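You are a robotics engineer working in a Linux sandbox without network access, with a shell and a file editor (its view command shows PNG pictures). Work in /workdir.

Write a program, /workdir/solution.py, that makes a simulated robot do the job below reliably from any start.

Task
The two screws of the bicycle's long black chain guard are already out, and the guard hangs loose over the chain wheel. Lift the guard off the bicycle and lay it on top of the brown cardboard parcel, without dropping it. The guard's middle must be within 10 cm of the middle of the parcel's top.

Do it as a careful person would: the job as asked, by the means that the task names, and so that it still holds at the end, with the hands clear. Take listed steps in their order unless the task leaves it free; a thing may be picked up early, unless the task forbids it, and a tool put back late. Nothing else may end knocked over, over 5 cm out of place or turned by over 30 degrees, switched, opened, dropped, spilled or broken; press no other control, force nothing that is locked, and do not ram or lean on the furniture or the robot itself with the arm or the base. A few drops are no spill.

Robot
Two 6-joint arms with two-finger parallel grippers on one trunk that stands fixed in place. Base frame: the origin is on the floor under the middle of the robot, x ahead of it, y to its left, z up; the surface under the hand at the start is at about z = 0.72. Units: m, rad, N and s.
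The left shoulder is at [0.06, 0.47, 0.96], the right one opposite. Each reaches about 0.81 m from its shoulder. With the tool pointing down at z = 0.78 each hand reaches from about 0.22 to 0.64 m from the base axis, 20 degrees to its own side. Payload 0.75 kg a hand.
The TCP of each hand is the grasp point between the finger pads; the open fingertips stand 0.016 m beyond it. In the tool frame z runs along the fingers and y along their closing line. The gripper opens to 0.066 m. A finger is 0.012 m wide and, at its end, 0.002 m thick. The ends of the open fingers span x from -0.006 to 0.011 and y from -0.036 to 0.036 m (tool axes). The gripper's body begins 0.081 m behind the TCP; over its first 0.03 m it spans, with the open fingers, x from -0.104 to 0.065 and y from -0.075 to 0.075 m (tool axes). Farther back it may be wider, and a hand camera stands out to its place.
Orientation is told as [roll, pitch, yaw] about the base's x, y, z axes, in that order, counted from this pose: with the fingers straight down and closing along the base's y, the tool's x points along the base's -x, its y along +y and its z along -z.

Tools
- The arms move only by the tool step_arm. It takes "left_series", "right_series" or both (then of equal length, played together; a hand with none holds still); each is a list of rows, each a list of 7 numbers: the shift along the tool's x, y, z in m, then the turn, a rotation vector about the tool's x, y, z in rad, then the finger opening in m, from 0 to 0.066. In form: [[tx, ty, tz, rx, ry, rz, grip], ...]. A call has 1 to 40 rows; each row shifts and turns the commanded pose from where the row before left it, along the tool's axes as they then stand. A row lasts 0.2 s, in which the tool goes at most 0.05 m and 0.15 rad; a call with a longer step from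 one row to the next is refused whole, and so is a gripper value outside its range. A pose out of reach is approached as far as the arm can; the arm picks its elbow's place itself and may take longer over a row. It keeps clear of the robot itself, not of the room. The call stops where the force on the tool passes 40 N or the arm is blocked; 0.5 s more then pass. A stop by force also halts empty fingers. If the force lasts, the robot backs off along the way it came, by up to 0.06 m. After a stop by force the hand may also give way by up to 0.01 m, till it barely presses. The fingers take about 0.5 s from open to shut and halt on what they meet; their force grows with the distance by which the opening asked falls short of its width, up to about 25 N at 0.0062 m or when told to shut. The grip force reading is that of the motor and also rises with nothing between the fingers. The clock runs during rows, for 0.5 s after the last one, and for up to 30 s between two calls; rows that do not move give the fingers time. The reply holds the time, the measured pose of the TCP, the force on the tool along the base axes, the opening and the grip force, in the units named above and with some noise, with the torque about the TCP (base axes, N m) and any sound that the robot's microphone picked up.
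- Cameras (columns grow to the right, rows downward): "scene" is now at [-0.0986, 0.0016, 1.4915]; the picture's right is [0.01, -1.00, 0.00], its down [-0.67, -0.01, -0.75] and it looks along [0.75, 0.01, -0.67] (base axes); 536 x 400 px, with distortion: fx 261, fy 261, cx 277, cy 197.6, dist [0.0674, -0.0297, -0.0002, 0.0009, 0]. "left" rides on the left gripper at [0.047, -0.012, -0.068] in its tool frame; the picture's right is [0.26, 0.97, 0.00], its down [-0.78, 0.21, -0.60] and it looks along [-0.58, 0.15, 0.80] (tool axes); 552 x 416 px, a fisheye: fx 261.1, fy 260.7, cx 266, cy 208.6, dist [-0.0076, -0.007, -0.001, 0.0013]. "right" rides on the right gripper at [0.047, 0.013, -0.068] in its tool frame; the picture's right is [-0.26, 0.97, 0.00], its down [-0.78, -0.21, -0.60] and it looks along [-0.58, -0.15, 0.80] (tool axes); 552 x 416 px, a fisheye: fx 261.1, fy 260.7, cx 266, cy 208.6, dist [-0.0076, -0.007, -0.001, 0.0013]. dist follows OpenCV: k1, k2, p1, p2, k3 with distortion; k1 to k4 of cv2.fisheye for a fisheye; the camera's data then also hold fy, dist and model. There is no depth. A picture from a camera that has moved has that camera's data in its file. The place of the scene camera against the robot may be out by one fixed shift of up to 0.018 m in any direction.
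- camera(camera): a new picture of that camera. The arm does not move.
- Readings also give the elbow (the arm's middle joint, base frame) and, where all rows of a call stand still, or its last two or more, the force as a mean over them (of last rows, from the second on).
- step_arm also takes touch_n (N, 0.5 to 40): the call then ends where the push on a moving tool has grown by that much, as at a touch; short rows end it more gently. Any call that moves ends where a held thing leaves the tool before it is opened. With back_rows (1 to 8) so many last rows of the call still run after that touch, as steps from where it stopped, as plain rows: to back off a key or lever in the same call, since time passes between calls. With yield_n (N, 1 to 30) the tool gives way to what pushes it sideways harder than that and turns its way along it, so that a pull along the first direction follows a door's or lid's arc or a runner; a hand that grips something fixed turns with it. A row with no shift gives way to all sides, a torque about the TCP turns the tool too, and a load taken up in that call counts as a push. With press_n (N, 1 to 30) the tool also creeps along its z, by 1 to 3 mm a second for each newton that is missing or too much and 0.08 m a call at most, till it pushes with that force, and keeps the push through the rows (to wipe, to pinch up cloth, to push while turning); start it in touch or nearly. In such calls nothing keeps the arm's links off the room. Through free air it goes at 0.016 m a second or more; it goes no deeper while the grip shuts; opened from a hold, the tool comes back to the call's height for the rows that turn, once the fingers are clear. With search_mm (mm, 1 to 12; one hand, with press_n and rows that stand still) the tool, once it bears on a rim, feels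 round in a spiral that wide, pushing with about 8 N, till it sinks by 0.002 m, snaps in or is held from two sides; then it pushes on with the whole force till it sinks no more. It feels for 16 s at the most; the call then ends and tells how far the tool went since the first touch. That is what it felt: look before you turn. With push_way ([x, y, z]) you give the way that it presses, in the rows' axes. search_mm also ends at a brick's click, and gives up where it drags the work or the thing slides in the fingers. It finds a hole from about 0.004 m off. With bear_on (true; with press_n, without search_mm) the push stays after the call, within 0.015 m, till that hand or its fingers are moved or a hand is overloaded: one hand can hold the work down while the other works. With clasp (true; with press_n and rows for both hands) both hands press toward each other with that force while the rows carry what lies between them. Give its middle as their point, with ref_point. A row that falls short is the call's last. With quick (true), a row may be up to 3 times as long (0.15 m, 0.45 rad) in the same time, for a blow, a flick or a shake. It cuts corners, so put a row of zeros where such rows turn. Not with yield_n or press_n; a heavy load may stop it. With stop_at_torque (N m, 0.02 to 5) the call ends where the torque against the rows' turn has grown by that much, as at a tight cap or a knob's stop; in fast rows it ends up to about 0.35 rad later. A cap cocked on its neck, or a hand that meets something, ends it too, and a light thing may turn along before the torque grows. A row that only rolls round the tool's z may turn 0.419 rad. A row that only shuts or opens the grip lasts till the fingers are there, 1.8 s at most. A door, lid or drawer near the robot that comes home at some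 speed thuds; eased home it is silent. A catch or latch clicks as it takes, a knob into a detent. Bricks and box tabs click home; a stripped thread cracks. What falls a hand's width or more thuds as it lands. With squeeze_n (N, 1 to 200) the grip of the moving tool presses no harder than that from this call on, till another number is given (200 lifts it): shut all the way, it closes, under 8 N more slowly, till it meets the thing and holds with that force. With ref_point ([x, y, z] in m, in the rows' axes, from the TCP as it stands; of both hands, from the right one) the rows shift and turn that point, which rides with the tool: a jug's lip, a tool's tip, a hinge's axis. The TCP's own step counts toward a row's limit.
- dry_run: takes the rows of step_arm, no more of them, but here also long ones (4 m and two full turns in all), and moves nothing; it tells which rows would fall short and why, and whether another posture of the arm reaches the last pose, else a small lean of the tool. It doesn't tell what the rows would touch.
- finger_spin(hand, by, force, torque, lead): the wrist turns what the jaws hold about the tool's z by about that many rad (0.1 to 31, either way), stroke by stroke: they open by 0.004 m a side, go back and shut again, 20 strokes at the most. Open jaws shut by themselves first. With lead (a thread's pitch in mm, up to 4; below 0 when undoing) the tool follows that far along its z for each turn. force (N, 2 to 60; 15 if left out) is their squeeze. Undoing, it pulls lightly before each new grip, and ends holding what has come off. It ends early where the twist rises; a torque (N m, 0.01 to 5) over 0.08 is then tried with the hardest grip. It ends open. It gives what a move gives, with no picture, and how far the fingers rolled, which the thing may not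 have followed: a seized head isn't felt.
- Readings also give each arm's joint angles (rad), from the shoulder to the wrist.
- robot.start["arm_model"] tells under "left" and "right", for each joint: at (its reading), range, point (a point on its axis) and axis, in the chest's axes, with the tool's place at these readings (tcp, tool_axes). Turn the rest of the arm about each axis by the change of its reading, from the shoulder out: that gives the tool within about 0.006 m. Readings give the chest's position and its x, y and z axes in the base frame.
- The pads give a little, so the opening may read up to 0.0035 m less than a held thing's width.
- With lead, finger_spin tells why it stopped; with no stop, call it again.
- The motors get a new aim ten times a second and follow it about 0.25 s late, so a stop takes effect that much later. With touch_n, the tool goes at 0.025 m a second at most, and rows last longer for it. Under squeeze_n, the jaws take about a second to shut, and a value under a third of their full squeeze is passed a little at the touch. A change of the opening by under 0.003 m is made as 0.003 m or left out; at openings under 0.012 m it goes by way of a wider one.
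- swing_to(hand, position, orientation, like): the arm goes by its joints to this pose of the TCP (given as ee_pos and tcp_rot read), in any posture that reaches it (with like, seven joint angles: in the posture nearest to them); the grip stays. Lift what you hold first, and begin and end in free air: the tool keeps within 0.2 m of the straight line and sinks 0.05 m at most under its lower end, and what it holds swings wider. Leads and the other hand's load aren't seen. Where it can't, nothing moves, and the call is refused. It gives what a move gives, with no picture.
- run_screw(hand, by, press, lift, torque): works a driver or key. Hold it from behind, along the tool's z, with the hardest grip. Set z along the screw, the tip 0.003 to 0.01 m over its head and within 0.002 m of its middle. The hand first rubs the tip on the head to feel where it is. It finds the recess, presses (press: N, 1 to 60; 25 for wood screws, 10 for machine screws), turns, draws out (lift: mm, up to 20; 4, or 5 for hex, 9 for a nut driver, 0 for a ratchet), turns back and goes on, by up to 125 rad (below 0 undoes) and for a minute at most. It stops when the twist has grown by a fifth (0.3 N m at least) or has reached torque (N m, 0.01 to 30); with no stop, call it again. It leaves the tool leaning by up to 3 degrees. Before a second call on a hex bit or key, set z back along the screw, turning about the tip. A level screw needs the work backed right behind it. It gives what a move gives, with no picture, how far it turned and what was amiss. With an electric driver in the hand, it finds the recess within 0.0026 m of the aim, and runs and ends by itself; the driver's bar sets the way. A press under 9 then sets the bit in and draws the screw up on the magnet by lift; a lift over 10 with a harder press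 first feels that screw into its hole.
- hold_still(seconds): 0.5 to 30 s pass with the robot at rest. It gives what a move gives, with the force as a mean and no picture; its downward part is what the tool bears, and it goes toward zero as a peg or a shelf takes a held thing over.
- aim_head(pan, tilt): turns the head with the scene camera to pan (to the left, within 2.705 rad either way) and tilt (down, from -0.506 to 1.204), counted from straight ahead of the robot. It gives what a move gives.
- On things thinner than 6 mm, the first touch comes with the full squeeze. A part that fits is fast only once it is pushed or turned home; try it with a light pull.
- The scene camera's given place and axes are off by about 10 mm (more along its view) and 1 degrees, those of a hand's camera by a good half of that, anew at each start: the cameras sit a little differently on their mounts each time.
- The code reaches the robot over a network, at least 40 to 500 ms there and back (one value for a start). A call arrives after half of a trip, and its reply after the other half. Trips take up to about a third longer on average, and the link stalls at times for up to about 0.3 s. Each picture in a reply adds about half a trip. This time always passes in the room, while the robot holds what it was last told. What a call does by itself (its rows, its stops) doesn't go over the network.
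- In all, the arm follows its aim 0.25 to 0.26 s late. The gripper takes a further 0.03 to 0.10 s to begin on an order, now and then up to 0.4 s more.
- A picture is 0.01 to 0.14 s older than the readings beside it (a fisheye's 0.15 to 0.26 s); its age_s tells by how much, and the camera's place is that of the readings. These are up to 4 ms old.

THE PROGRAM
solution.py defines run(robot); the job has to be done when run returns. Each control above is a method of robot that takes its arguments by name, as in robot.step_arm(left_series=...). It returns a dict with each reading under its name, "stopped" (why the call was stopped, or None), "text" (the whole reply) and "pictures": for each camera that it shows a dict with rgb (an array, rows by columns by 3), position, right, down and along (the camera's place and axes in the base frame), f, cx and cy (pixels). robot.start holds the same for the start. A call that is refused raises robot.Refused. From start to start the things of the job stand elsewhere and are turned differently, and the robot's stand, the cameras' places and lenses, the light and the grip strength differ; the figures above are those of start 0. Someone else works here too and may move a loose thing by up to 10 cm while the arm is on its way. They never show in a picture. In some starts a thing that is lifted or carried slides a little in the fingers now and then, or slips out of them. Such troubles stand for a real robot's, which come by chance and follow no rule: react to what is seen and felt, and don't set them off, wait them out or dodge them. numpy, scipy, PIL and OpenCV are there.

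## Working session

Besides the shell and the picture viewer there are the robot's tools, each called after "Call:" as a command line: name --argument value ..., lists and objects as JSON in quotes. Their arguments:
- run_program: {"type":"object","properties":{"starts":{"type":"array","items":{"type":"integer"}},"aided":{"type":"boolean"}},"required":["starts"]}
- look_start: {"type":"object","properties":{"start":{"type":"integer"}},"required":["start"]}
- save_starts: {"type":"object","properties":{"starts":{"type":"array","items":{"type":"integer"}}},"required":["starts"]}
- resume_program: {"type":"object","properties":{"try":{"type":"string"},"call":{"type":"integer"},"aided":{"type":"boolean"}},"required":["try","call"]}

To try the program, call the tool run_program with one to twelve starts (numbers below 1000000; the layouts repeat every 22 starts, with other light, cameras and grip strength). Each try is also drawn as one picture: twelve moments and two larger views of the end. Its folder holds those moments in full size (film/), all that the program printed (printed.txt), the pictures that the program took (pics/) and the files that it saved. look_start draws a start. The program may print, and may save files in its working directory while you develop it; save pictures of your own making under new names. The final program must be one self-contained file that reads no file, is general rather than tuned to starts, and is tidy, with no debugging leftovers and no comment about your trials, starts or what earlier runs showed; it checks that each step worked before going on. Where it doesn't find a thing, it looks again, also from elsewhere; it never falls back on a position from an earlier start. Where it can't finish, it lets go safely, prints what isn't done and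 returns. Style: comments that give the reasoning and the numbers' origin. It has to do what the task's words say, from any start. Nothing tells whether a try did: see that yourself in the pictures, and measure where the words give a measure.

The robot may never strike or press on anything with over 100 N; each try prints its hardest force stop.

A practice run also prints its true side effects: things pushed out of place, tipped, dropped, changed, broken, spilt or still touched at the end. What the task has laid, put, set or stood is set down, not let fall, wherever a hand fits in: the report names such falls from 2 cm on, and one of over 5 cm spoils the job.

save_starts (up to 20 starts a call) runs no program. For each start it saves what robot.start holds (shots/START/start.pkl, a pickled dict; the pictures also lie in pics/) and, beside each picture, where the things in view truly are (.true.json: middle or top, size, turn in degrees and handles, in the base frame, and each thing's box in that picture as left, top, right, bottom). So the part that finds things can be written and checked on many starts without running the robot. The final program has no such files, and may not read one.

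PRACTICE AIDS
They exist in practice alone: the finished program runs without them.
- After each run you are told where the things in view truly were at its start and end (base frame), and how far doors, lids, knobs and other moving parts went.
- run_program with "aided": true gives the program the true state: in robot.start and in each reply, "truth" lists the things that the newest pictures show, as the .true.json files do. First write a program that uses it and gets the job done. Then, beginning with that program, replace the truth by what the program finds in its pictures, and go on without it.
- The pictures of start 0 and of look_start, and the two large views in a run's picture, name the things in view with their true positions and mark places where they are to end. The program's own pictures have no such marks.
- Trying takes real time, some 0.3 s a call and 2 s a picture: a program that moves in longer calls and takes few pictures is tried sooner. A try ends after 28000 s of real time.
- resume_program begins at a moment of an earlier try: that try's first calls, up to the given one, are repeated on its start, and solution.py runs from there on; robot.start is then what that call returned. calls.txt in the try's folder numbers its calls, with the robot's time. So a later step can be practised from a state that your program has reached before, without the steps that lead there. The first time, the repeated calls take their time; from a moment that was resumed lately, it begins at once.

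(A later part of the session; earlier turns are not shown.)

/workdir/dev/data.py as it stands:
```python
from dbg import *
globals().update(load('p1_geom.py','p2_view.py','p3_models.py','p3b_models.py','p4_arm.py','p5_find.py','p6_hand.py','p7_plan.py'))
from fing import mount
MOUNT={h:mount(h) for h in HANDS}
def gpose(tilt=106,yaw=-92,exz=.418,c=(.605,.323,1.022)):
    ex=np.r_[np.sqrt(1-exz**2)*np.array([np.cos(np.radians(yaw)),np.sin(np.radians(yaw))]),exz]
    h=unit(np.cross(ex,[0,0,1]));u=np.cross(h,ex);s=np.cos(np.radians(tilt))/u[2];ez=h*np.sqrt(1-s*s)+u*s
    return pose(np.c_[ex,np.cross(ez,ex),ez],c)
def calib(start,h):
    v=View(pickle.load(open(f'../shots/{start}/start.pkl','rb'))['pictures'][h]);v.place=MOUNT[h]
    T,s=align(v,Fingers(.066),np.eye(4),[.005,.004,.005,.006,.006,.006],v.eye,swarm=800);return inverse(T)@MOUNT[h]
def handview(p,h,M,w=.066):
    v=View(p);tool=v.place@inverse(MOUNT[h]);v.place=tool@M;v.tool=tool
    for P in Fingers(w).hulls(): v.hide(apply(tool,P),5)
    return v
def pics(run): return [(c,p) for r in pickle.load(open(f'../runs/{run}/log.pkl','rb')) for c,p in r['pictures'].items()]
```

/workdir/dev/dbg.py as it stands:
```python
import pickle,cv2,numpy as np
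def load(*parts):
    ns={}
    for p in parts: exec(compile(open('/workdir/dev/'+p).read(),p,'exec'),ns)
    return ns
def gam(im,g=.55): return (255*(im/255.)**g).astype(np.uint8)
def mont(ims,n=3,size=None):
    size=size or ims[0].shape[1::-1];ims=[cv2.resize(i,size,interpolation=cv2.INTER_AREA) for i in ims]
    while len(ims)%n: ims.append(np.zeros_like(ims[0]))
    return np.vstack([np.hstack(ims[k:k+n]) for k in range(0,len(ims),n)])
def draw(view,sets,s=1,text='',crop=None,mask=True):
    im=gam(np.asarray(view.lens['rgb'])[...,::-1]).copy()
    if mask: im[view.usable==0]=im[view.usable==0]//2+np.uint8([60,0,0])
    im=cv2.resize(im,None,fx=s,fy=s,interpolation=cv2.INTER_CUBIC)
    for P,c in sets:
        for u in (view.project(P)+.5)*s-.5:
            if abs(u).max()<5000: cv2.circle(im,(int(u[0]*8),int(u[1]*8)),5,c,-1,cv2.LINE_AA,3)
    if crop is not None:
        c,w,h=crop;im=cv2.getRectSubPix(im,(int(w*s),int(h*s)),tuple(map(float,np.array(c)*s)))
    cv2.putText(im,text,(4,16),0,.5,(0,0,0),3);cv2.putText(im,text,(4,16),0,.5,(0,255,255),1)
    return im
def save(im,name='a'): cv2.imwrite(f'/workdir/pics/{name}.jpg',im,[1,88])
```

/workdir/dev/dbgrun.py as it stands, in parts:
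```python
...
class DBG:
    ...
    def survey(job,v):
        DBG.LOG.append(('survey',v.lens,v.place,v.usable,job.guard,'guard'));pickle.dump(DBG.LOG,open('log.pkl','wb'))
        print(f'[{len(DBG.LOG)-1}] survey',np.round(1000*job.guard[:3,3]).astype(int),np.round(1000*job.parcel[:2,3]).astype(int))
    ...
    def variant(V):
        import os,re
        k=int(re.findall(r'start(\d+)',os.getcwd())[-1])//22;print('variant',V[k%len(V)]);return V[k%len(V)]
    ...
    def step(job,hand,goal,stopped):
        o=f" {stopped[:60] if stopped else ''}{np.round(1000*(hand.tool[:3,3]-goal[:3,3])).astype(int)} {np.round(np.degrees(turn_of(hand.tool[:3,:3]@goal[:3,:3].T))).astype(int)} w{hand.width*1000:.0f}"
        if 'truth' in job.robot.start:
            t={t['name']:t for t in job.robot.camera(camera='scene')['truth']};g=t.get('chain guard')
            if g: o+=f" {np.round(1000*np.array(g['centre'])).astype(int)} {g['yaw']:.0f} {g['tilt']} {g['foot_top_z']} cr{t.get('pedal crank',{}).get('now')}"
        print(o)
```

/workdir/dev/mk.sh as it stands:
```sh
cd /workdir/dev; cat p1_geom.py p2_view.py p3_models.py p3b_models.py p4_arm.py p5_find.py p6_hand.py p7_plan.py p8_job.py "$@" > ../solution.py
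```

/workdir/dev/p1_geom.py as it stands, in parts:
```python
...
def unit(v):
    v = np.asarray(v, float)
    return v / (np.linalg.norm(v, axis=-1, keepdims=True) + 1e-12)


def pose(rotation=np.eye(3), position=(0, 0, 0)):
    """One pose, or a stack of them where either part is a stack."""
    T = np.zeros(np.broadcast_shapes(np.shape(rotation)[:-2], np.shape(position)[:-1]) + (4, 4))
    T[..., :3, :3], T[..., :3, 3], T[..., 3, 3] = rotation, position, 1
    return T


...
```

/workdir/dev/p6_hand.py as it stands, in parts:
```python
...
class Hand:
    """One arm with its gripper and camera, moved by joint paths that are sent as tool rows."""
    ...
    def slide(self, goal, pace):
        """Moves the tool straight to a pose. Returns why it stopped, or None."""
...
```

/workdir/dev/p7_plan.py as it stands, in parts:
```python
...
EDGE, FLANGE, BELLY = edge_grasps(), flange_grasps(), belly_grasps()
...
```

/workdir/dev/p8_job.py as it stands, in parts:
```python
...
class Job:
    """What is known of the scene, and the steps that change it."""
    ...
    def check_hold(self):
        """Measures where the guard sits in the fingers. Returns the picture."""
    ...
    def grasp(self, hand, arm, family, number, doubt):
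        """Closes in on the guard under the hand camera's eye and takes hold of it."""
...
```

```bash
cd /workdir/dev; cat p6_hand.py p4_arm.py p3b_models.py
```

```text
# ---------------------------------------------------------------- moving a hand

class Setback(Exception):
    """A step did not work out; the job looks again and goes on from what it then sees."""


class Hand:
    """One arm with its gripper and camera, moved by joint paths that are sent as tool rows."""

    # Friction lets each joint's command swing this far (rad) before the joint turns back;
    # measured in free air. At the shoulder that is 2 cm at the tool, so it is fed forward.
    PLAY = np.array([0.004, 0.036, 0.011, 0.003, 0.006, 0.003])
    FAST, STEADY, SLOW = 0.035, 0.02, 0.005     # m per row: empty, carrying, near things
    OPEN = 0.066

    def __init__(self, robot, side):
        self.robot, self.side, self.arms = robot, side, [Arm(side, 1), Arm(side, -1)]
        self.read(robot.start)
        self.aim, self.opening, self.home = self.tool, self.width, self.q
        self.bias, self.slack = np.zeros(6), np.zeros(6)
        # The camera sits up to 12 mm off its stated place; the fingers in view show where.
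        view = View(robot.start["pictures"][side])
        self.stated = view.place = inverse(self.tool) @ view.place
        fingers, support = align(view, Fingers(self.width), np.eye(4),
                                 [0.005, 0.004, 0.005, 0.006, 0.006, 0.006], view.eye, swarm=800)
        self.mount = inverse(fingers) @ self.stated if support > 0.5 else self.stated

    def read(self, reply):
        turned = Rotation.from_euler("xyz", reply[self.side + "_tcp_rot"]).as_matrix()
        self.tool = pose(turned @ DOWN, reply[self.side + "_ee_pos"])
        self.q = np.delete(np.array(reply[self.side + "_joint angles"], float), 2)   # 2 is a dummy
        self.arm, self.width = self.arms[int(self.q[4] < 0)], reply[self.side + "_grip_width"]
        self.reply = reply

    @property
    def holds(self):
        """Whether the shut fingers have anything between them; the bare plate reads 2.7 mm."""
        return self.opening == 0 and self.width > 0.0012

    def send(self, aims, **options):
        """Commands these tool poses, a row each. Returns why the robot stopped, or None."""
        rows, at = [], self.aim
        for aim in aims:
            step = inverse(at) @ aim
            spin, shift = turn_of(step[:3, :3]), step[:3, 3]
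            parts = int(max(np.linalg.norm(shift) / 0.049, np.linalg.norm(spin) / 0.149)) + 1
            rows += [[*map(float, shift @ turn(spin * i / parts) / parts), *map(float, spin / parts),
                      float(self.opening)] for i in range(parts)]
            at = aim
        for first in range(0, len(rows), 40):
            self.read(self.robot.step_arm(**{self.side + "_series": rows[first:first + 40]}, **options))
            if self.reply["stopped"]:
                # A stop makes the measured pose the commanded one.
                self.aim, self.bias, self.slack = self.tool, np.zeros(6), np.zeros(6)
                return self.reply["stopped"]
        self.aim = at
        return None

    def swing(self, q):
        """Goes to nearby joint angles by the joints, as a nearly straight wrist needs it."""
        aim = self.arm.links(q + self.bias)[0]
        angles = Rotation.from_matrix(aim[:3, :3] @ DOWN).as_euler("xyz")
        self.read(self.robot.swing_to(hand=self.side, position=aim[:3, 3].tolist(), orientation=angles.tolist(),
                                      like=np.insert(q, 2, 0).tolist()))
        self.aim, self.slack = self.tool if self.reply["stopped"] else aim, np.zeros(6)
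        return self.reply["stopped"]

    def travel(self, corners, pace):
        """Like follow, for a path on which the wrist may pass from one bend to the other."""
        path = np.vstack([between(a, b) for a, b in zip(corners, corners[1:])])
        straight = np.abs(path[:, 4]) < 0.95 * Arm.STRAIGHT
        for run in np.split(np.arange(len(path)), np.flatnonzero(np.diff(straight)) + 1):
            if straight[run[0]]:
                stopped = self.swing(path[min(run[-1] + 2, len(path) - 1)])
            else:
                stopped = self.follow(path[run[min(2, len(run) - 1):]], pace)
            if stopped:
                return stopped
        return None

    def follow(self, corners, pace):
        """Runs a joint path from here, easing in and out. Returns why it stopped, or None."""
        before, corners = self.q, [self.q, *corners]
        path = np.vstack([between(a, b, 0.01) for a, b in zip(corners, corners[1:])])
        tools = self.arm.links(path)[0]
        spins = Rotation.from_matrix(np.swapaxes(tools[:-1, :3, :3], 1, 2) @ tools[1:, :3, :3]).magnitude()
        # A turn counts as the sweep of the guard's ends, 0.25 m from the fingers.
        run = np.r_[0, np.cumsum(np.maximum(np.linalg.norm(np.diff(tools[:, :3, 3], axis=0), axis=1),
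                                            0.25 * spins) + 1e-9)]
        ticks = np.arange(int(run[-1] / pace) + 2 + 2 * (run[-1] > 0.04))
        speed = np.minimum(np.minimum(ticks + 1, ticks[::-1] + 1) / 3, 1)
        marks = np.cumsum(speed) * run[-1] / speed.sum()
        aims, last = [], before
        for q in np.column_stack([np.interp(marks, run, joint) for joint in path.T]):
            sense = np.clip((q - last) / 0.002, -1, 1)
            self.slack = np.clip(self.slack + sense * self.PLAY, -self.PLAY / 2, self.PLAY / 2)
            aims.append(self.arm.links(q + self.bias + self.slack)[0])
            last = q
        stopped = self.send(aims)
        if not stopped:
            # What is left is sag under the load; the cap keeps a blocked hand to some 25 N.
            self.bias = np.clip(self.bias + 0.8 * (last - self.q), -0.045, 0.045)
        return stopped

    def slide(self, goal, pace):
        """Moves the tool straight to a pose. Returns why it stopped, or None."""
        for _ in range(3):
            step = inverse(self.tool) @ goal
            shares = np.linspace(0, 1, int(np.linalg.norm(step[:3, 3]) / 0.02) + 2)[1:, None]
            way = self.arm.solve(nudged(self.tool, shares * np.r_[step[:3, 3], turn_of(step[:3, :3])], np.zeros(3)))
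            if np.isnan(way).any() or np.abs(np.diff([self.q, *way], axis=0)).max() > 1.0:
                return "out of reach"
            stopped = self.follow(way, pace)
            if not self.dragged(stopped):
                break
            pace = self.SLOW / 2
        return stopped

    def dragged(self, stopped):
        """Whether a stop may have come from the joints' friction, not from a touch."""
        return bool(stopped) and "force" in stopped and self.q[2] < Arm.STRETCHED

    def settle(self, goal, within=0.002):
        """Like slide, and repeated for as long as that brings the readings nearer."""
        before = np.inf
        while True:
            stopped = self.slide(goal, self.SLOW)
            short = np.linalg.norm(self.tool[:3, 3] - goal[:3, 3])
            if stopped or not within < short < 0.75 * before:
                return stopped
            before = short

    def grip(self, opening, squeeze=200):
        self.opening = opening
        return self.send([self.aim] * 4, squeeze_n=squeeze)

    def look(self):
        """A hand-camera picture, placed by the calibrated mount, with the fingers masked."""
        self.read(self.robot.hold_still(seconds=0.5))       # the picture is up to 0.26 s old
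        view = View(self.robot.camera(camera=self.side)["pictures"][self.side])
        view.place = self.tool @ self.mount
        for part in Fingers(self.width).hulls():
            view.hide(apply(self.tool, part), 5)
        return view


# ---------------------------------------------------------------- arms

class Arm:
    """Kinematics and bulk of one arm with its wrist bent one way (`bend` is 1 or -1).

    Lengths and limits are those of robot.start["arm_model"], the limits less about 0.1 rad.
    """

    UPPER, FORE, HAND = np.array([0.0596, 0, 0.3]), 0.3, 0.2
    LOW = np.array([-2.6, -1.7, 0.45, -2.95, -1.75, -2.95])
    HIGH = np.array([2.6, 1.18, 3.0, 2.95, 2.12, 2.95])
    STRAIGHT = 0.2                  # with less bend than this the wrist cannot follow tool rows
    STRETCHED = 1.35                # with less at the elbow, friction alone can read as 40 N
    # Rail, motor, wrist and the two cameras: (x, y, z, radius) in the tool frame.
    BODY = np.array([[0, y, -0.09, 0.023] for y in (-0.056, -0.028, 0, 0.028, 0.056)]
                    + [[0, 0, -0.12, 0.04], [0, 0, -0.16, 0.04], [0, 0, -0.2, 0.045],
                       [-0.05, 0, -0.105, 0.028], [-0.085, 0, -0.12, 0.034], [0.05, 0, -0.077, 0.022]])
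    FINGER = np.array([[0.004, 0.002, 0.012, 0.005], [0.002, 0.006, -0.001, 0.008],
                       [0, 0.01, -0.016, 0.012], [0, 0.015, -0.036, 0.017], [0, 0.017, -0.06, 0.02]])

    def __init__(self, side, bend=1):
        self.sign, self.bend = -1 if side == "left" else 1, bend
        self.shoulder = np.array([0.06, -0.47 * self.sign, 0.96])
        self.low, self.high = self.LOW.copy(), self.HIGH.copy()
        (self.low if bend > 0 else self.high)[4] = bend * self.STRAIGHT

    def links(self, q):
        """Tool pose and elbow at one set of joint angles, or at a stack."""
        q = np.moveaxis(np.asarray(q), -1, 0)
        R = about(self.sign * Z, q[0]) @ about(Y, q[1])
        elbow = self.shoulder + R @ self.UPPER
        R = R @ about(Y, q[2])
        wrist = elbow + self.FORE * R[..., 2]
        R = R @ about(self.sign * Z, q[3]) @ about(Y, q[4]) @ about(self.sign * Z, q[5])
        return pose(R, wrist + self.HAND * R[..., 2]), elbow

    def solve(self, T):
        """Joint angles for one tool pose or a stack; NaN where it is out of reach."""
        upper, lean = np.linalg.norm(self.UPPER), np.arctan2(self.UPPER[0], self.UPPER[2])
        x, y, z = np.moveaxis(T[..., :3, 3] - self.HAND * T[..., :3, 2] - self.shoulder, -1, 0)
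        fold = (x * x + y * y + z * z - upper ** 2 - self.FORE ** 2) / (2 * upper * self.FORE)
        fold, waist = np.arccos(np.clip(fold, -1, 1)), np.arctan2(y, x)
        rise = (np.arctan2(np.hypot(x, y), z)
                - np.arctan2(self.FORE * np.sin(fold), upper + self.FORE * np.cos(fold)))
        W = self.bend * np.swapaxes(about(Z, waist) @ about(Y, rise + fold), -1, -2) @ T[..., :3, :3]
        q = np.stack([self.sign * waist, rise - lean, fold + lean,
                      self.sign * np.arctan2(W[..., 1, 2], W[..., 0, 2]),
                      self.bend * np.arccos(np.clip(self.bend * W[..., 2, 2], -1, 1)),
                      self.sign * np.arctan2(W[..., 2, 1], -W[..., 2, 0])], -1)
        return np.where(((q > self.low) & (q < self.high)).all(-1, keepdims=True), q, np.nan)

    def strain(self, q):
        """A cost for a stretched arm, and for joints with no room left for corrections."""
        left = np.minimum(q - self.low, self.high - q) / [0.2, 0.2, 0.3, 0.3, 0.35, 0.3]
        stretch = np.maximum(self.STRETCHED - q[..., 2], 0) / 0.6
        return np.nan_to_num((np.clip(1 - left, 0, 1) ** 2).sum(-1) + stretch ** 2, nan=np.inf)

    def gripper(self, opening):
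        """Balls (x, y, z, radius) that cover the hand, in the tool frame."""
        finger = self.FINGER + [0, opening / 2, 0, 0]
        return np.vstack([finger, finger * [1, -1, 1, 1], self.BODY])

    def balls(self, q, load):
        """Centres and radii of the balls of `load` (tool frame) and of the two long links."""
        T, elbow = self.links(q)
        wrist = T[..., :3, 3] - self.HAND * T[..., :3, 2]
        share = np.linspace(0, 1, 8)[1:, None]
        fore = wrist[..., None, :] + share * (elbow - wrist)[..., None, :]
        upper = elbow[..., None, :] + share[:5] * (self.shoulder - elbow)[..., None, :]
        return (np.concatenate([apply(T, load[:, :3]), fore, upper], -2),
                np.r_[load[:, 3], np.full(12, 0.042)])


def box_gap(points, T, half):
    """Signed distance of points from a box about the pose T."""
    out = np.abs((points - T[:3, 3]) @ T[:3, :3]) - half
    return np.linalg.norm(np.maximum(out, 0), axis=-1) + np.minimum(out.max(-1), 0)


class Room:
    """What an arm has to keep clear of: balls, boxes and the counter."""

    # The robot's own shoulder plate, and its neck with the head.
    TRUNK = [(pose(position=[-0.02, 0, 0.8]), np.array([0.19, 0.58, 0.11])),
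             (pose(position=[-0.14, 0, 1.25]), np.array([0.08, 0.08, 0.33]))]

    def __init__(self, balls, boxes=()):
        self.radii, self.tree = balls[:, 3], cKDTree(balls[:, :3])
        self.boxes = self.TRUNK + list(boxes)

    def gap(self, points):
        far, index = self.tree.query(points, distance_upper_bound=0.2)
        gap = np.minimum(far - np.append(self.radii, 0)[index], points[..., 2] - TABLE)
        return np.minimum.reduce([gap] + [box_gap(points, *box) for box in self.boxes])

    def clearance(self, arm, q, load):
        """The least gap of the arm and its load to the room, for a stack of joint angles."""
        gap, reached = np.full(q.shape[:-1], -np.inf), ~np.isnan(q[..., 0])
        if reached.any():
            centres, radii = arm.balls(q[reached], load)
            # What the hand holds must also keep off the arm's own links.
            own = np.linalg.norm(centres[:, :-12, None] - centres[:, None, -10:], axis=-1).min(-1)
            gap[reached] = np.minimum((self.gap(centres) - radii).min(-1),
                                      (own - radii[:-12] - 0.02).min(-1))
        return gap


def between(a, b, step=0.03):
    """Joint angles from a to b, both included, at most `step` rad apart."""
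    return np.linspace(a, b, int(np.abs(b - a).max() / step) + 2)


def find_way(arm, room, load, start, goal, margin=0.035):
    """Corners of a joint path that keeps `margin` from the room, or None (RRT-connect).

    The margin covers the cameras' and the arm's errors, some 15 mm each. Near an end that is
    itself closer than that, the path only has to draw away from things as it leaves the end.
    """
    ends = np.array([start, goal])
    tools, tight = arm.links(ends)[0][:, :3, 3], room.clearance(arm, ends, load)

    def free(q):
        away = np.linalg.norm(arm.links(q)[0][:, None, :3, 3] - tools, axis=-1)
        needed = np.minimum(margin, (tight - 0.003 + 0.2 * away).min(1))
        return room.clearance(arm, q, load) >= needed

    def grow(tree, aim):
        near = min(tree, key=lambda path: np.abs(path[-1] - aim) @ [3, 3, 2, 1, 1, 0.7])
        line = between(near[-1], aim)
        reached = np.append(free(line), False).argmin()
        if reached < 2:
            return None
        tree.append(near + [line[reached - 1 if reached == len(line) else reached // 2]])
        return tree[-1]

    if free(between(start, goal)).all():
        return [start, goal]
    chance, trees, found = np.random.default_rng(0), ([[start]], [[goal]]), []
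    for attempt in range(600):
        side = attempt % 2
        aim = start + chance.random() * (goal - start) + chance.normal(size=6) * chance.uniform(0.1, 0.9)
        one = grow(trees[side], np.clip(aim, np.minimum(arm.low, ends.min(0)), np.maximum(arm.high, ends.max(0))))
        other = one and grow(trees[1 - side], one[-1])
        if other and np.allclose(one[-1], other[-1]):
            path = (one + other[-2::-1])[::1 - 2 * side]
            found.append(np.vstack([between(a, b, 0.2)[:-1] for a, b in zip(path, path[1:])] + [goal]))
            if len(found) == 4:
                break
    if not found:
        return None
    rest = min(found, key=lambda path: np.abs(np.diff(path, axis=0)).sum())
    way = [start]
    while len(rest) > 1:                        # cut every corner that can be cut
        last = next(i for i in range(len(rest) - 1, 0, -1) if i == 1 or free(between(rest[0], rest[i])).all())
        way.append(rest[last])
        rest = rest[last:]
    return way


def arc(centre, axis, radius, first=0, last=360):
    """Corners of an upright ring; angles in degrees, counted upward from the forward side."""
    ahead = unit(np.cross(axis, Z))
    angles = np.radians(np.linspace(first, last, round((last - first) / 10) + 1))[:, None]
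    return centre + radius * (np.cos(angles) * ahead + np.sin(angles) * np.cross(ahead, unit(axis)))


class Bicycle:
    """The bicycle on its stand as tubes (corners, radius), measured in rectified pictures.

    Its frame lies on the floor under the crank axle: x forward, y to the rider's left, z up.
    """

    REAR, CRANK, FRONT = np.array([[-0.5, 0, 1.112], [0, 0, 1.058], [0.618, -0.04, 1.063]])
    STEERED = [0.61, 0.75, 0.27]                # the front axle
    # Unscrewed, the guard drops onto the crank's boss: tail 25 degrees down, top leaning out.
    HANGING = pose(axes([0.094, -0.957, -0.276], [-0.409, -0.289, 0.866]), [-0.126, -0.057, 1.022])
    PLAIN = [(arc(REAR, Y, 0.327, 195, 345), 0.022),            # rear tyre
             (arc(REAR, Y, 0.338, 0, 180), 0.033),              # and with its mudguard
             (arc(FRONT, STEERED, 0.327, 170, 390), 0.021),     # front tyre
             ([[-0.04, 0, 1.16], [-0.24, 0, 1.68]], 0.015),     # seat tube
             ([[0.09, 0, 1.145], [0.39, 0, 1.43]], 0.015),      # down tube
             ([[-0.48, -0.055, 1.14], [-0.22, -0.02, 1.55]], 0.009)]    # seat stay
    OTHER = [(arc(FRONT, STEERED, 0.34, 30, 170), 0.033),       # front mudguard
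             ([[0.09, 0, 1.145], CRANK, [-0.04, 0, 1.16]], 0.018),
             ([[0.618, -0.04, 1.063], [0.52, -0.03, 1.17], [0.42, 0, 1.39]], 0.055),    # fork
             ([[0.42, 0, 1.39], [0.28, 0, 1.72]], 0.035),       # head tube
             ([[0.33, 0, 1.6], [-0.22, 0, 1.62]], 0.016),       # top tube
             ([[0.28, 0, 1.72], [0.17, -0.16, 1.7], [0, -0.07, 1.63]], 0.04),   # handlebar
             ([[-0.87, -0.06, 1.52], [-0.27, -0.06, 1.52]], 0.02),      # rack
             ([[-0.6, -0.07, 1.52], [-0.5, -0.07, 1.112]], 0.01),
             ([[-0.5, -0.085, 1.11], [-0.5, 0.085, 1.11]], 0.04),       # rear hub
             ([[-0.5, -0.075, 1.11], [-0.47, -0.17, 0.73], [-0.47, 0.17, 0.73]], 0.014),   # stand
             ([[0, -0.025, 1.058], [-0.15, -0.032, 1.078], [-0.5, -0.055, 1.112]], 0.011),
             ([[0, -0.047, 1.154], [-0.5, -0.047, 1.15]], 0.006),       # chain
             ([[0, -0.047, 0.96], [-0.5, -0.047, 1.07]], 0.006),
             (arc(CRANK - 0.047 * Y, Y, 0.096), 0.006),                 # chain wheel
             (arc(CRANK - 0.047 * Y, Y, 0.05), 0.006),
             ([[0, -0.08, 1.058], CRANK], 0.018),
             ([[0, -0.085, 1.058], [-0.135, -0.09, 0.942]], 0.009),     # crank
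             ([[-0.158, -0.12, 0.942], [-0.158, -0.19, 0.942], [-0.112, -0.19, 0.942],
               [-0.112, -0.12, 0.942]], 0.018),                         # pedal
             (arc(REAR, Y, 0.23), 0.02), (arc(REAR, Y, 0.13), 0.03),    # spokes
             (arc(FRONT, STEERED, 0.23), 0.02), (arc(FRONT, STEERED, 0.13), 0.03)]

    def __init__(self):
        self.tubes = [(*along(corners, 0.004), radius) for corners, radius in self.PLAIN]
        self.spine = np.vstack([points[::8] for points, _, _ in self.tubes])

    def edges(self, eye):
        """Both silhouettes of the tubes that stand out plainly."""
        strips = []
        for points, ahead, radius in self.tubes:
            out = unit(np.cross(ahead, eye - points))
            strips += [np.stack([points + s * radius * out, ahead, s * out], 1) for s in (1, -1)]
        return np.concatenate(strips)

    def misfit(self, view, poses):
        return view.bright(apply(poses, self.spine))

    def balls(self, T):
        """Rows (x, y, z, radius) that cover the bicycle standing at T."""
        parts = [(along(corners, 0.006)[0], radius) for corners, radius in self.PLAIN + self.OTHER]
        return np.vstack([np.column_stack([apply(T, p), np.full(len(p), r)]) for p, r in parts])


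class Parcel:
    """The cardboard box, 0.30 x 0.22 x 0.15 m, about the middle of its top."""

    HALF, HEIGHT = np.array([0.15, 0.11]), 0.15

    def __init__(self):
        ring = np.array([[1, 1], [-1, 1], [-1, -1], [1, -1]]) * self.HALF
        self.top = np.column_stack([ring, np.zeros(4)])
        self.corners = np.vstack([self.top, self.top - self.HEIGHT * Z])

    def box(self, T):
        return shifted(T, -self.HEIGHT / 2 * T[:3, 2]), np.r_[self.HALF, self.HEIGHT / 2]

    def edges(self, eye):
        """The top's four edges, and the foot and outer uprights of the sides in sight."""
        ends = list(zip(self.top, np.roll(self.top, -1, 0)))
        normals = [unit(a + b) for a, b in ends]
        seen = [(eye - a) @ n > 0 for (a, _), n in zip(ends, normals)]
        down, strips = -self.HEIGHT * Z, []
        for i, ((a, b), normal) in enumerate(zip(ends, normals)):
            strips.append(edge_strip([a, b], Z if seen[i] else normal, 0.003))
            if seen[i]:
                strips.append(edge_strip([a + down, b + down], -Z, 0.003))
                strips += [edge_strip([c, c + down], unit(c - d), 0.003) for c, d, hidden in
                           ((a, b, not seen[i - 1]), (b, a, not seen[(i + 1) % 4])) if hidden]
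        return np.concatenate(strips)

    def misfit(self, view, poses):
        """Cardboard has to lie just inside the top's edges, and none well outside the box."""
        inner = along(np.vstack([self.top, self.top[:1]]) * 0.88, 0.04)[0]
        cells = view.cell(view.project(apply(poses, inner)))
        return 0.5 * ((1 - view.cardboard[cells]) * view.usable[cells]).mean(-1)


GUARD, LIT_GUARD, BICYCLE, PARCEL = Guard(), Guard(lit=True), Bicycle(), Parcel()
```

```bash
cd /workdir/dev; cat p5_find.py p3_models.py; cat mock.py m2.py bk.py
```

```text
# ---------------------------------------------------------------- finding things

def standing(xs, ys, yaws, T=np.eye(4)):
    """All poses that T takes when it is turned about the vertical and shifted over a grid."""
    x, y, yaw = (grid.ravel() for grid in np.meshgrid(xs, ys, yaws))
    return pose(about(Z, yaw), np.column_stack([x, y, 0 * x])) @ T


def upright(T, height):
    """T set level at this height."""
    return pose(turn(np.arctan2(T[1, 0], T[0, 0]) * Z), [*T[:2, 3], height])


def leaders(poses, merits, count, apart):
    """The best poses, leaving out those within `apart` (m) of a better one."""
    marks, merits, best = apply(poses, np.array([[-0.2, 0, 0], [0.2, 0, 0]])), merits.copy(), []
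    for _ in range(count):
        i = merits.argmax()
        best.append(poses[i])
        merits[np.linalg.norm(marks - marks[i], axis=-1).max(1) < apart] = -np.inf
    return best


def sampled(view, chart, poses, points):
    """Mean of a chart over a model's points, for each of many poses."""
    return np.concatenate([chart[view.cell(view.project(apply(part, points)))].mean(1)
                           for part in np.array_split(poses, len(poses) // 4000 + 1)])


def dark_streaks(view, width):
    """1 where the picture is much darker than its surroundings within `width` px."""
    disc = cv2.getStructuringElement(cv2.MORPH_ELLIPSE, (width, width))
    around = cv2.morphologyEx(view.grey, cv2.MORPH_CLOSE, disc)
    return np.clip(3 * (1 - view.grey / (around + 0.05)) - 0.9, 0, 1) * (view.grey < 0.45)


def find_bicycle(view):
    """The bicycle's pose, from its dark tubes and tyres; None if nothing fits."""
    streaks = dark_streaks(view, 27)
    chart = np.where(view.usable, cv2.GaussianBlur(streaks, (0, 0), 5), 0.15)
    poses = standing(np.arange(0.3, 1.1, 0.04), np.arange(-0.9, 0.9, 0.03), np.radians(np.arange(-170, -9, 4)))
    fits = [align(view, BICYCLE, T, [0.03, 0.03, 0.012, 0.015, 0.015, 0.05], Bicycle.CRANK, swarm=1200)
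            for T in leaders(poses, sampled(view, chart, poses, BICYCLE.spine), 3, 0.08)]
    T, support = max(fits, key=lambda fit: fit[1])
    if support < 0.35:
        return None
    # It stands level; a tilt in the fit is the camera's, so only the crank's place is kept.
    return upright(pose(T[:3, :3], apply(T, Bicycle.CRANK)), 0)


def find_parcel(view):
    """The pose of the parcel's top: the box that covers most cardboard and least counter."""
    count, _, boxes, middles = cv2.connectedComponentsWithStats((view.cardboard > 0.5).astype(np.uint8))
    worth = (view.cardboard - (1 - view.cardboard) * np.clip((view.grey - 0.4) * 5, 0, 1)) * view.usable
    worth = np.ascontiguousarray(worth[::2, ::2], np.float32)

    def cover(corners):
        mask = np.zeros(worth.shape, np.uint8)
        cv2.fillConvexPoly(mask, cv2.convexHull(np.int32(np.clip(corners, -999, 999) * 4)), 1, shift=3)
        return cv2.mean(worth, mask)[0] * cv2.countNonZero(mask)

    best, most = None, 0
    for blob in 1 + np.argsort(-boxes[1:, 4])[:2]:
        ray = view.rays(middles[blob])[0]
        if ray[2] > -0.2:
            continue
        x, y, _ = view.eye + ray * (TABLE + 0.7 * Parcel.HEIGHT - view.eye[2]) / ray[2]
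        near = np.arange(-0.1, 0.101, 0.02)
        poses = standing(x + near, y + near, np.radians(np.arange(0, 180, 12)),
                         pose(position=(TABLE + Parcel.HEIGHT) * Z))
        merits = [cover(corners) for corners in view.project(apply(poses, PARCEL.corners))]
        if max(merits) > most:
            best, most = poses[np.argmax(merits)], max(merits)
    if best is None:
        return None
    T, support = align(view, PARCEL, best, [0.015, 0.015, 0.005, 0.015, 0.015, 0.1], swarm=1000)
    return upright(T, TABLE + Parcel.HEIGHT) if support > 0.45 else None


def find_guard(view, bicycle, last):
    """The guard's pose: about where it last was, on the bicycle, or lying anywhere; or None."""
    fits = [align(view, LIT_GUARD, bicycle @ Bicycle.HANGING, [0.012] * 3 + [0.04, 0.03, 0.03], swarm=1200)]
    if last is not None:
        fits.append(align(view, GUARD, last, [0.015] * 3 + [0.15, 0.06, 0.08], swarm=1200))
    T, support = max(fits, key=lambda fit: fit[1])
    if support > 0.66:
        return T
    # The bicycle's own tubes are as dark as the guard, so they count for little.
    tubes = np.zeros(view.grey.shape, np.uint8)
    for u, v in view.project(BICYCLE.balls(bicycle)[:, :3]):
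        cv2.circle(tubes, (int(u), int(v)), 5, 1, -1)
    dark = cv2.GaussianBlur(dark_streaks(view, 45), (0, 0), 2)
    inside = np.where(view.usable, np.where(tubes, 0.4 * dark, dark), 0.3)
    outside = dark * view.usable * (1 - tubes)
    fringe = np.vstack([GUARD.sheet[::12, 0] + 0.025 * GUARD.sheet[::12, 2] * [1, 1, 0],
                        GUARD.bend[::12, 0] + 0.03 * GUARD.bend[::12, 2]])
    fringe = fringe[[cv2.pointPolygonTest(GUARD.plate, tuple(p[:2]), True) < -0.01 for p in fringe]]
    spots = standing(np.arange(0.16, 1, 0.02), np.arange(-0.9, 0.9, 0.02), [0])
    for height in TABLE + np.array([0.015, 0.09, Parcel.HEIGHT + 0.02]):
        places = shifted(spots, height * Z)
        places = places[inside[view.cell(view.project(places[:, :3, 3]))] > 0.35]
        turns = np.concatenate([standing([0], [0], np.radians(np.arange(0, 360, 6)),
                                         pose(about(X, roll)) @ pose(position=-Guard.WEIGHT))
                                for roll in (0, np.pi)])
        poses = (places[:, None] @ turns).reshape(-1, 4, 4)
        if len(poses):
            merits = sampled(view, inside, poses, GUARD.inside[::2])
            poses = poses[np.argsort(-merits)[:8000]]
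            merits = np.sort(merits)[::-1][:8000] - 0.7 * sampled(view, outside, poses, fringe)
            fits += [align(view, GUARD, T, [0.02, 0.02, 0.02, 0.25, 0.15, 0.08], swarm=1000)
                     for T in leaders(poses, merits, 3, 0.05)]
    T, support = max(fits, key=lambda fit: fit[1])
    return T if support > 0.5 else None

# ---------------------------------------------------------------- shapes

class Fingers:
    """The fingertips' outline as the hand camera sees it, in the tool frame."""

    def __init__(self, opening):
        self.opening = opening

    def side(self, sign, points):
        return (np.asarray(points) + [0, self.opening / 2, 0]) * [1, sign, 1]

    def edges(self, eye):
        # Measured in hand-camera pictures: the back of a finger, its end, the edge of its pad.
        lines = (([[0.0085, 0.0022, 0.0174], [0.0162, 0.0177, -0.02]], X + Y),
                 ([[0.0085, 0, 0.0174], [-0.001, 0, 0.0174]], Z),
                 ([[-0.001, 0, 0.0174], [-0.0214, 0.0054, -0.04]], -X - Y))
        return np.concatenate([edge_strip(self.side(s, line), out * [1, s, 1], 0.001)
                               for s in (1, -1) for line, out in lines])

    def hulls(self):
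        """Point sets whose hulls cover the fingers: a wedge and a root for each."""
        wedge = [[0.0085, 0, 0.0174], [-0.001, 0, 0.0174], [0.0085, 0.0022, 0.0174],
                 [0.018, 0.002, -0.026], [0.018, 0.021, -0.026], [-0.017, 0.004, -0.026]]
        root = [[x, y, z] for x in (-0.028, 0.025) for y in (0.007, 0.029) for z in (-0.06, -0.1)]
        root = wedge[3:] + root + [[0.025, y, -0.035] for y in (0.007, 0.029)]
        return [self.side(s, part) for s in (1, -1) for part in (wedge, root)]

    def misfit(self, view, poses):
        return 0.0


class Guard:
    """The chain guard: a flat plate shaped like a hockey stick, with a flange along its top.

    Its frame lies in the middle of its 0.498 x 0.111 x 0.031 m box: x to the curved nose,
    y to the flange, z out of the lettered face. The outline was measured in close pictures.
    """

    FACE, RIM, TOP, ROUND = 0.0155, -0.0145, 0.0555, 0.005
    WEIGHT = np.array([0.025, 0.026, 0.01])     # the centroid of plate and flange
    BACK = np.array([[-0.249, 0.044], [-0.248, 0.05], [-0.2424, 0.0555], [0.138, 0.0555]]
                    + [[0.138 + 0.111 * np.sin(a), -0.0555 + 0.111 * np.cos(a)]
                       for a in np.radians(np.arange(10, 91, 10))])
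    BELLY = np.array([[0.249, -0.0555], [0.2166, -0.0555], [0.2056, -0.035], [0.19, -0.018],
                      [0.166, -0.0016], [0.145, 0.005], [0.124, 0.006], [0.108, -0.003],
                      [0.094, -0.0204], [0, -0.01], [-0.1, 0.0053], [-0.18, 0.023],
                      [-0.243, 0.0373], [-0.249, 0.044]])

    LOGO = np.array([0.084, 0.0215, FACE])      # a gold hexagon, 22 x 16 mm, beside the lettering

    def __init__(self, lit=False):
        """`lit`: it hangs upright, so the glossy flange is much brighter than the face."""
        self.lit = lit

        def left_of(points, ahead):
            return np.cross(Z, ahead)

        def at(line, z):
            return np.column_stack([line, np.full(len(line), z)])

        self.bend = edge_strip(at(self.BACK, self.FACE - self.ROUND), left_of, 0.002)
        self.bend[:, 0] -= self.ROUND * self.bend[:, 2]         # the axis of the rounded corner
        self.sheet = np.concatenate([
            edge_strip(at(self.BACK, self.RIM), -Z, 0.002),
            edge_strip(at(self.BELLY, self.FACE), left_of, 0.002)] + [
            edge_strip([[*end, self.RIM], [*end, self.FACE - self.ROUND]], -Y, 0.002)
            for end in self.BACK[[0, -1]]])
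        sixths = np.radians(np.arange(0, 361, 60))
        hexagon = self.LOGO[:2] + np.column_stack([0.011 * np.cos(sixths), 0.009 * np.sin(sixths)])
        self.print = np.concatenate([edge_strip(at(line, self.FACE), left_of, 0.001) for line in (
            hexagon, [[0.066, 0.029], [-0.006, 0.029]], [[0.007, 0.0135], [0.054, 0.0135]])])
        self.plate = np.vstack([self.BACK, self.BELLY]).astype(np.float32)
        spine = self.bend[5::12]
        self.inside = np.vstack([spine[:, 0] - 0.004 * spine[:, 2] + self.ROUND * Z,
                                 spine[4:, 0] - 0.024 * spine[4:, 2] + self.ROUND * Z])
        self.body = np.vstack([self.sheet[::5, 0], self.bend[::5, 0], self.inside])

    def balls(self, T):
        """Rows (x, y, z, radius) that cover the guard at T."""
        points = apply(T, self.body[::3])
        return np.column_stack([points, np.full(len(points), 0.005)])

    def covered(self, points, eye):
        """Which points the guard's own plate or flange hides from the eye."""
        sight = unit(eye - points)
        run = (self.FACE - points[:, 2]) / sight[:, 2]
        hidden = np.array([r > 0.004 and cv2.pointPolygonTest(self.plate, tuple(p), False) > 0
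                           for r, p in zip(run, points[:, :2] + run[:, None] * sight[:, :2])])
        legs, gap = np.diff(self.BACK, axis=0), self.BACK[:-1] - points[:, None, :2]
        cross = sight[:, :1] * legs[:, 1] - sight[:, 1:2] * legs[:, 0] + 1e-12
        run = (gap[..., 0] * legs[:, 1] - gap[..., 1] * legs[:, 0]) / cross
        share = (gap[..., 0] * sight[:, 1:2] - gap[..., 1] * sight[:, :1]) / cross
        depth = points[:, 2:] + run * sight[:, 2:]
        return hidden | ((run > 0.004) & (share >= 0) & (share <= 1)
                         & (depth > self.RIM) & (depth < self.FACE - self.ROUND)).any(1)

    def edges(self, eye):
        """The edges in sight; the rounded corner counts where it is the silhouette, or lit."""
        centre, ahead, out = np.moveaxis(self.bend, 1, 0)
        sight = eye - centre
        graze = unit(np.cross(ahead, sight))
        graze *= np.sign((graze * (out + Z)).sum(1, keepdims=True))
        flange, face = (sight * out).sum(1) > self.ROUND, eye[2] > self.FACE
        edges = [self.sheet, np.stack([centre + self.ROUND * graze, ahead, graze], 1)[flange != face]]
        for i in np.flatnonzero(np.diff(flange[10:])) + 10:     # where the flange curves out of sight
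            top = centre[i] + self.ROUND * out[i]
            edges.append(edge_strip([top, [*top[:2], self.RIM]], out[i], 0.002))
        if self.lit and face:
            edges.append(np.stack([centre + self.ROUND * unit(out + Z), ahead, out - Z], 1)[flange])
        if self.lit and unit(eye - self.LOGO)[2] > 0.2:
            edges.append(self.print)
        edges = np.concatenate(edges)
        return edges[~self.covered(edges[:, 0], eye)]

    def misfit(self, view, poses):
        cost = view.bright(apply(poses, self.inside))
        if self.lit and unit(apply(inverse(poses[0]), view.eye) - self.LOGO)[2] > 0.2:
            cost -= 0.2 * view.gold[view.cell(view.project(apply(poses, self.LOGO)))]
        return cost

import sys,time,os
from bk import *
ns=load('p1_geom.py','p2_view.py','p3_models.py','p3b_models.py','p4_arm.py','p5_find.py','p6_hand.py','p7_plan.py','p8_job.py');globals().update(ns)
class D:
    ROUNDS=1
    say=staticmethod(lambda *a:print(*a,end=' | '));variant=staticmethod(lambda V:V[0])
    fit=step=survey=staticmethod(lambda *a:None)
    @staticmethod
    def place(job,T,c):
        g=inverse(job.parcel)@T@job.held;print(f'place c{c:.1f} off{1000*np.linalg.norm(g[:2,3]):.0f} roll{np.degrees(np.arccos(np.clip(g[2,2],-1,1))):.0f}',end=' | ')
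ns['DBG']=D
class Robot:
    def __init__(s,n):
        s.start=pickle.load(open(f'../shots/{n}/start.pkl','rb'));s.r=dict(s.start);s.r['stopped']=None;s.rows=0;s.trace=[]
        s.q={h:np.delete(s.start[h+'_joint angles'],2) for h in HANDS}
        for h in HANDS: s.put(h,s.q[h])
    def put(s,h,q):
        s.q[h]=q;T=Arm(h).links(q)[0];s.r[h+'_ee_pos']=T[:3,3];s.r[h+'_tcp_rot']=Rotation.from_matrix(T[:3,:3]@DOWN).as_euler('xyz');s.r[h+'_joint angles']=np.insert(q,2,0);s.trace.append((h,q))
    def step_arm(s,**k):
        for h in HANDS:
            for r in k.get(h+'_series',[]):
                a=Arm(h,1 if s.q[h][4]>0 else -1);a.low=a.low-.15;a.high=a.high+.15
                q=a.solve(a.links(s.q[h])[0]@pose(turn(r[3:6]),r[:3]));s.rows+=1
                if np.isnan(q).any(): print('NAN',end=' ');break
                s.put(h,q);s.r[h+'_grip_width']=r[6] or s.width
        return s.r
    def swing_to(s,hand,like,**k): s.put(hand,np.delete(like,2));print('swing',end=' ');return s.r
    def hold_still(s,**k): return s.r
    def aim_head(s,**k): return s.r
    def camera(s,**k): return s.start
def go(n,move=(0,0)):
    rb=Robot(n);ns['Hand'].PLAY=np.zeros(6);job=ns['Job'](rb);t=time.time();print(n,end=': ');job.survey();job.parcel=shifted(job.parcel,[*move,0])
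    class V:
        hide_balls=lambda *a:None
    def hold(): job.guard=job.holder.tool@job.held;return V()
    job.sight=lambda *a:0;job.check_hold=hold;job.overview=lambda *a:None
    g0=job.grasp
    def grasp(hand,arm,family,*a): rb.width=.03 if family is ns["EDGE"] else .0027;g0(hand,arm,family,*a)
    job.grasp=grasp;al,fp=ns['align'],ns['find_parcel'];ns['align']=lambda v,m,T,*a,**k:(T,1);ns['find_parcel']=lambda v:None
    try:
        job.pick();job.lay()
        for h in job.hands: job.withdraw(h)
    except ns['Setback'] as e: print('SETBACK',e,end=' ')
    ns['align'],ns['find_parcel']=al,fp;print('rows',rb.rows,f'{time.time()-t:.0f}s');return job,rb
if __name__=='__main__':
    for n in map(int,sys.argv[1:]): go(n)
from mock import *
np.set_printoptions(precision=2,suppress=True,linewidth=200)
fw=ns['find_way']
def spy(arm,room,load,start,goal,**k):
    w=fw(arm,room,load,start,goal,**k)
    if w is None:
        print('\n FAIL',start,goal,room.clearance(arm,np.array([start,goal]),load),'line',room.clearance(arm,np.linspace(start,goal,10),load));pickle.dump((arm.sign,arm.bend,load,start,goal,room.tree.data,room.radii,room.boxes),open(f'/tmp/f{n}.pkl','wb'))
    return w
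ns['find_way']=spy
for n in map(int,sys.argv[1:]): go(n)
from data import *
import json,sys
def truth(s):
    T={t['name']:t for c in ('left','right','scene') for t in json.load(open(f'../shots/{s}/pics/000_{c}.true.json'))['things']}
    return T
def bikepose(s):
    t=truth(s)
    if s%22==8: y=np.array([.7071,-.7071,0]);x=np.cross(y,Z);return pose(np.c_[x,y,Z],np.array([.493,-.494,0])+.013*y)
    for n,o,sg in (('rear wheel',(-.5,0),1),('rear sprocket',(-.5,0),1),('pedal crank',(0,0),1),('right pedal',(-.135,0),1)):
        if n in t:
            y=unit(t[n]['axis']);x=np.cross(y,Z);return pose(np.c_[x,y,Z],np.array(t[n]['pivot'])*[1,1,0]-o[0]*x)
    print(s,t.keys())
def ring(c,axis,r,a0=0,a1=360,n=24):
    axis=unit(axis);u=unit(np.cross(axis,Z));v=np.cross(u,axis);a=np.radians(np.linspace(a0,a1,n+1))[:,None]
    return np.array(c)+r*(np.cos(a)*u+np.sin(a)*v)
def scene(s): return View(pickle.load(open(f'../shots/{s}/start.pkl','rb'))['pictures']['scene'])
if __name__=='__main__':
    ims=[]
    for s in (19,8,7,5):
        v=scene(s);B=bikepose(s);im=draw(v,[],s=1.6,mask=False)
        for x in np.arange(-.9,1.01,.1):
            P=v.project(apply(B,np.c_[np.full(20,x),np.zeros(20),np.linspace(.8,1.7,20)]))*1.6
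            cv2.polylines(im,[np.int32(P)],False,(0,200,0) if abs(round(x*10))%5 else (0,0,255),1,cv2.LINE_AA)
        for z in np.arange(.8,1.71,.1):
            P=v.project(apply(B,np.c_[np.linspace(-.9,1,20),np.zeros(20),np.full(20,z)]))*1.6
            cv2.polylines(im,[np.int32(P)],False,(0,200,0) if abs(round(z*10))%5 else (0,0,255),1,cv2.LINE_AA)
        ims.append(im)
    save(mont(ims,2))
```

View /workdir/start0/pics/000_scene.png

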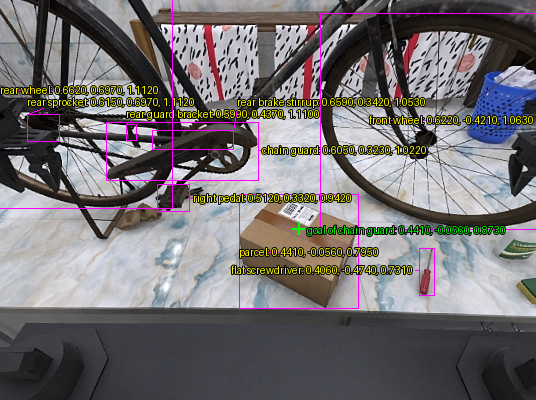

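```bash
cd /workdir/dev; cat p1_geom.py; cat vm.py lp.py xp.py; ls ../runs | tail -8
```

```text
from itertools import product

import cv2
import numpy as np
from numpy.linalg import inv as inverse
from scipy.ndimage import map_coordinates
from scipy.spatial import cKDTree
from scipy.spatial.transform import Rotation

X, Y, Z = np.eye(3)
HANDS = ("left", "right")
DOWN = np.diag([-1.0, 1, -1])                # tool axes at a read orientation of zero
TABLE = 0.72                                # height of the counter (robot's description)


# ---------------------------------------------------------------- poses (4 x 4 matrices)

def unit(v):
    v = np.asarray(v, float)
    return v / (np.linalg.norm(v, axis=-1, keepdims=True) + 1e-12)


def pose(rotation=np.eye(3), position=(0, 0, 0)):
    """One pose, or a stack of them where either part is a stack."""
    T = np.zeros(np.broadcast_shapes(np.shape(rotation)[:-2], np.shape(position)[:-1]) + (4, 4))
    T[..., :3, :3], T[..., :3, 3], T[..., 3, 3] = rotation, position, 1
    return T


def turn(vector):
    vector = np.asarray(vector, float)
    return Rotation.from_rotvec(vector.reshape(-1, 3)).as_matrix().reshape(vector.shape + (3,))


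def turn_of(rotation):
    return Rotation.from_matrix(rotation).as_rotvec()


def about(axis, angles):
    return turn(np.multiply.outer(angles, axis))


def apply(T, points):
    """Points carried by one pose, or by each pose of a stack."""
    points = np.asarray(points)
    moved = np.atleast_2d(points) @ np.swapaxes(T[..., :3, :3], -1, -2) + T[..., None, :3, 3]
    return moved[..., 0, :] if points.ndim == 1 else moved


def shifted(T, by):
    return pose(T[..., :3, :3], T[..., :3, 3] + by)


def backed(tool, by):
    """The tool drawn back along its fingers."""
    return shifted(tool, -by * tool[..., :3, 2])


def axes(z, y):
    """The rotation with this z axis whose y axis is nearest to y."""
    z = unit(z)
    x = unit(np.cross(y, z))
    return np.column_stack([x, np.cross(z, x), z])


def nudged(T, steps, pivot):
    """T after steps (shift, turn about pivot), all in T's own axes; one step or a stack."""
    steps = np.asarray(steps)
    R = turn(steps[..., 3:])
    return T @ pose(R, steps[..., :3] + pivot - R @ pivot)


def along(corners, step):
    """Evenly spaced points on a polyline, and the direction at each."""
    corners = np.asarray(corners, float)
    legs = np.diff(corners, axis=0)
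    run = np.r_[0, np.cumsum(np.linalg.norm(legs, axis=1))]
    count = max(1, round(run[-1] / step))
    at = (np.arange(count) + 0.5) * run[-1] / count
    points = np.column_stack([np.interp(at, run, c) for c in corners.T])
    return points, unit(legs[np.searchsorted(run, at) - 1])

from data import *
import sys,glob
ims=[]
for a in sys.argv[1:]:
    r,s,idx=a.split(':');L=pickle.load(open(f'../runs/{int(r):03d}_start{s}/log.pkl','rb'))
    for i in map(int,idx.split(',')):
        h,lens,place,us,N=L[i][:5];v=View(lens);v.place=place;m=L[i][5] if len(L[i])>5 else 'guard';m={'guard':GUARD,'lit':LIT_GUARD,'parcel':PARCEL,'bike':BICYCLE}[m]
        ims.append(draw(v,[(apply(N,m.edges(apply(inverse(N),v.eye))[::2,0]),(0,255,0))] if N is not None else [],mask=False,text=f'{s}:{i} {h if isinstance(h,str) else ""}'))
save(mont(ims,min(3,len(ims)),(520,392)))
from dbg import *
import sys,glob
F=sorted(glob.glob(f'../runs/{sys.argv[1]}*/{sys.argv[2]}/*.png')+glob.glob(f'../runs/{sys.argv[1]}*/{sys.argv[2]}/*.jpg'));print([f.split('/')[-1] for f in F][-14:])
F=[F[int(i)] for i in sys.argv[3].split(',')]
save(mont([gam(cv2.imread(f),.7) for f in F],min(3,len(F)),(520,390)))
def peek_q(job,H,target,frm,dist):
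    room=job.room(H);rng=np.random.default_rng(0);n=3000
    d=unit(unit(frm)+rng.normal(size=(n,3))*.1)
    sight=unit(H.mount[:3,:3]@[0,-.45,1])
    Ts=np.array([pose(axes(-di,rng.normal(size=3))@axes(sight,Y).T) for di in d])
    Ts[:,:3,3]=target+dist*d-Ts[:,:3,:3]@H.mount[:3,3]
    q=H.arm.solve(Ts);ok=~np.isnan(q).any(1)
    if not ok.any(): print('no view');return
    c=room.clearance(H.arm,q[ok],H.arm.gripper(H.width));k=np.argmax(np.minimum(c,.03)*20+d[ok]@unit(frm)*6-.03*np.abs(q[ok]-H.q).sum(1)-.1*H.arm.strain(q[ok]))
    print('peek',round(c[k],3),round(d[ok][k]@unit(frm),2))
    return q[ok][k] if c[k]>.012 else None
def snap(H,G=None):
    v=H.look();DBG.LOG.append((H.side,v.lens,v.place,v.usable,G,'guard'));pickle.dump(DBG.LOG,open('log.pkl','wb'));print('snap',len(DBG.LOG)-1)
032_start53
032_start75
032_start9
033_start12
033_start31
033_start53
033_start75
033_start9
```

```bash
cd /workdir/dev; cat > e23.py <<'E'
def run(robot):
    job = Job(robot);job.survey();hand=job.hands[0];far=job.guard[0,3]>.65
    A=((6,15,15),(12,30,15),(15,45,200),(15,60,200));B=((0,15,15),(0,30,15),(12,45,200),(15,60,200));C=((6,15,20),(12,30,20),(15,45,20),(15,60,20));D=((0,15,15),(0,30,15),(0,45,15),(8,55,200))
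    S=DBG.variant([A,B,C,D]);k=46 if far else 44
    DBG.fit0=DBG.fit;DBG.fit=lambda *a:None;g0=hand.grip;hand.grip=lambda o:g0(o,S[0][2] if o==0 else 200)
    job.grasp(hand,hand.arms[0],EDGE,k,job.ROUGH);G=job.guard;T=hand.tool
    away=-job.bicycle[:3,1];up=unit(Z-G[2,2]*G[:3,2]);fw=job.bicycle[:3,0];last=S[0][2]
    for f,h,p,out in [(*s,0) for s in S]+[(*S[-1][:2],200,.05)]:
        if p!=last: g0(0,p);last=p
        goal=pose(T[:3,:3],T[:3,3]+h*up/1000+f*fw/1000+out*away)
        st=hand.slide(goal,Hand.SLOW);DBG.step(job,hand,goal,st and st[:22])
    DBG.fit=DBG.fit0;job.check_hold()
E
sh mk.sh dbgrun.py e23.py
```

```text
(no output)
```

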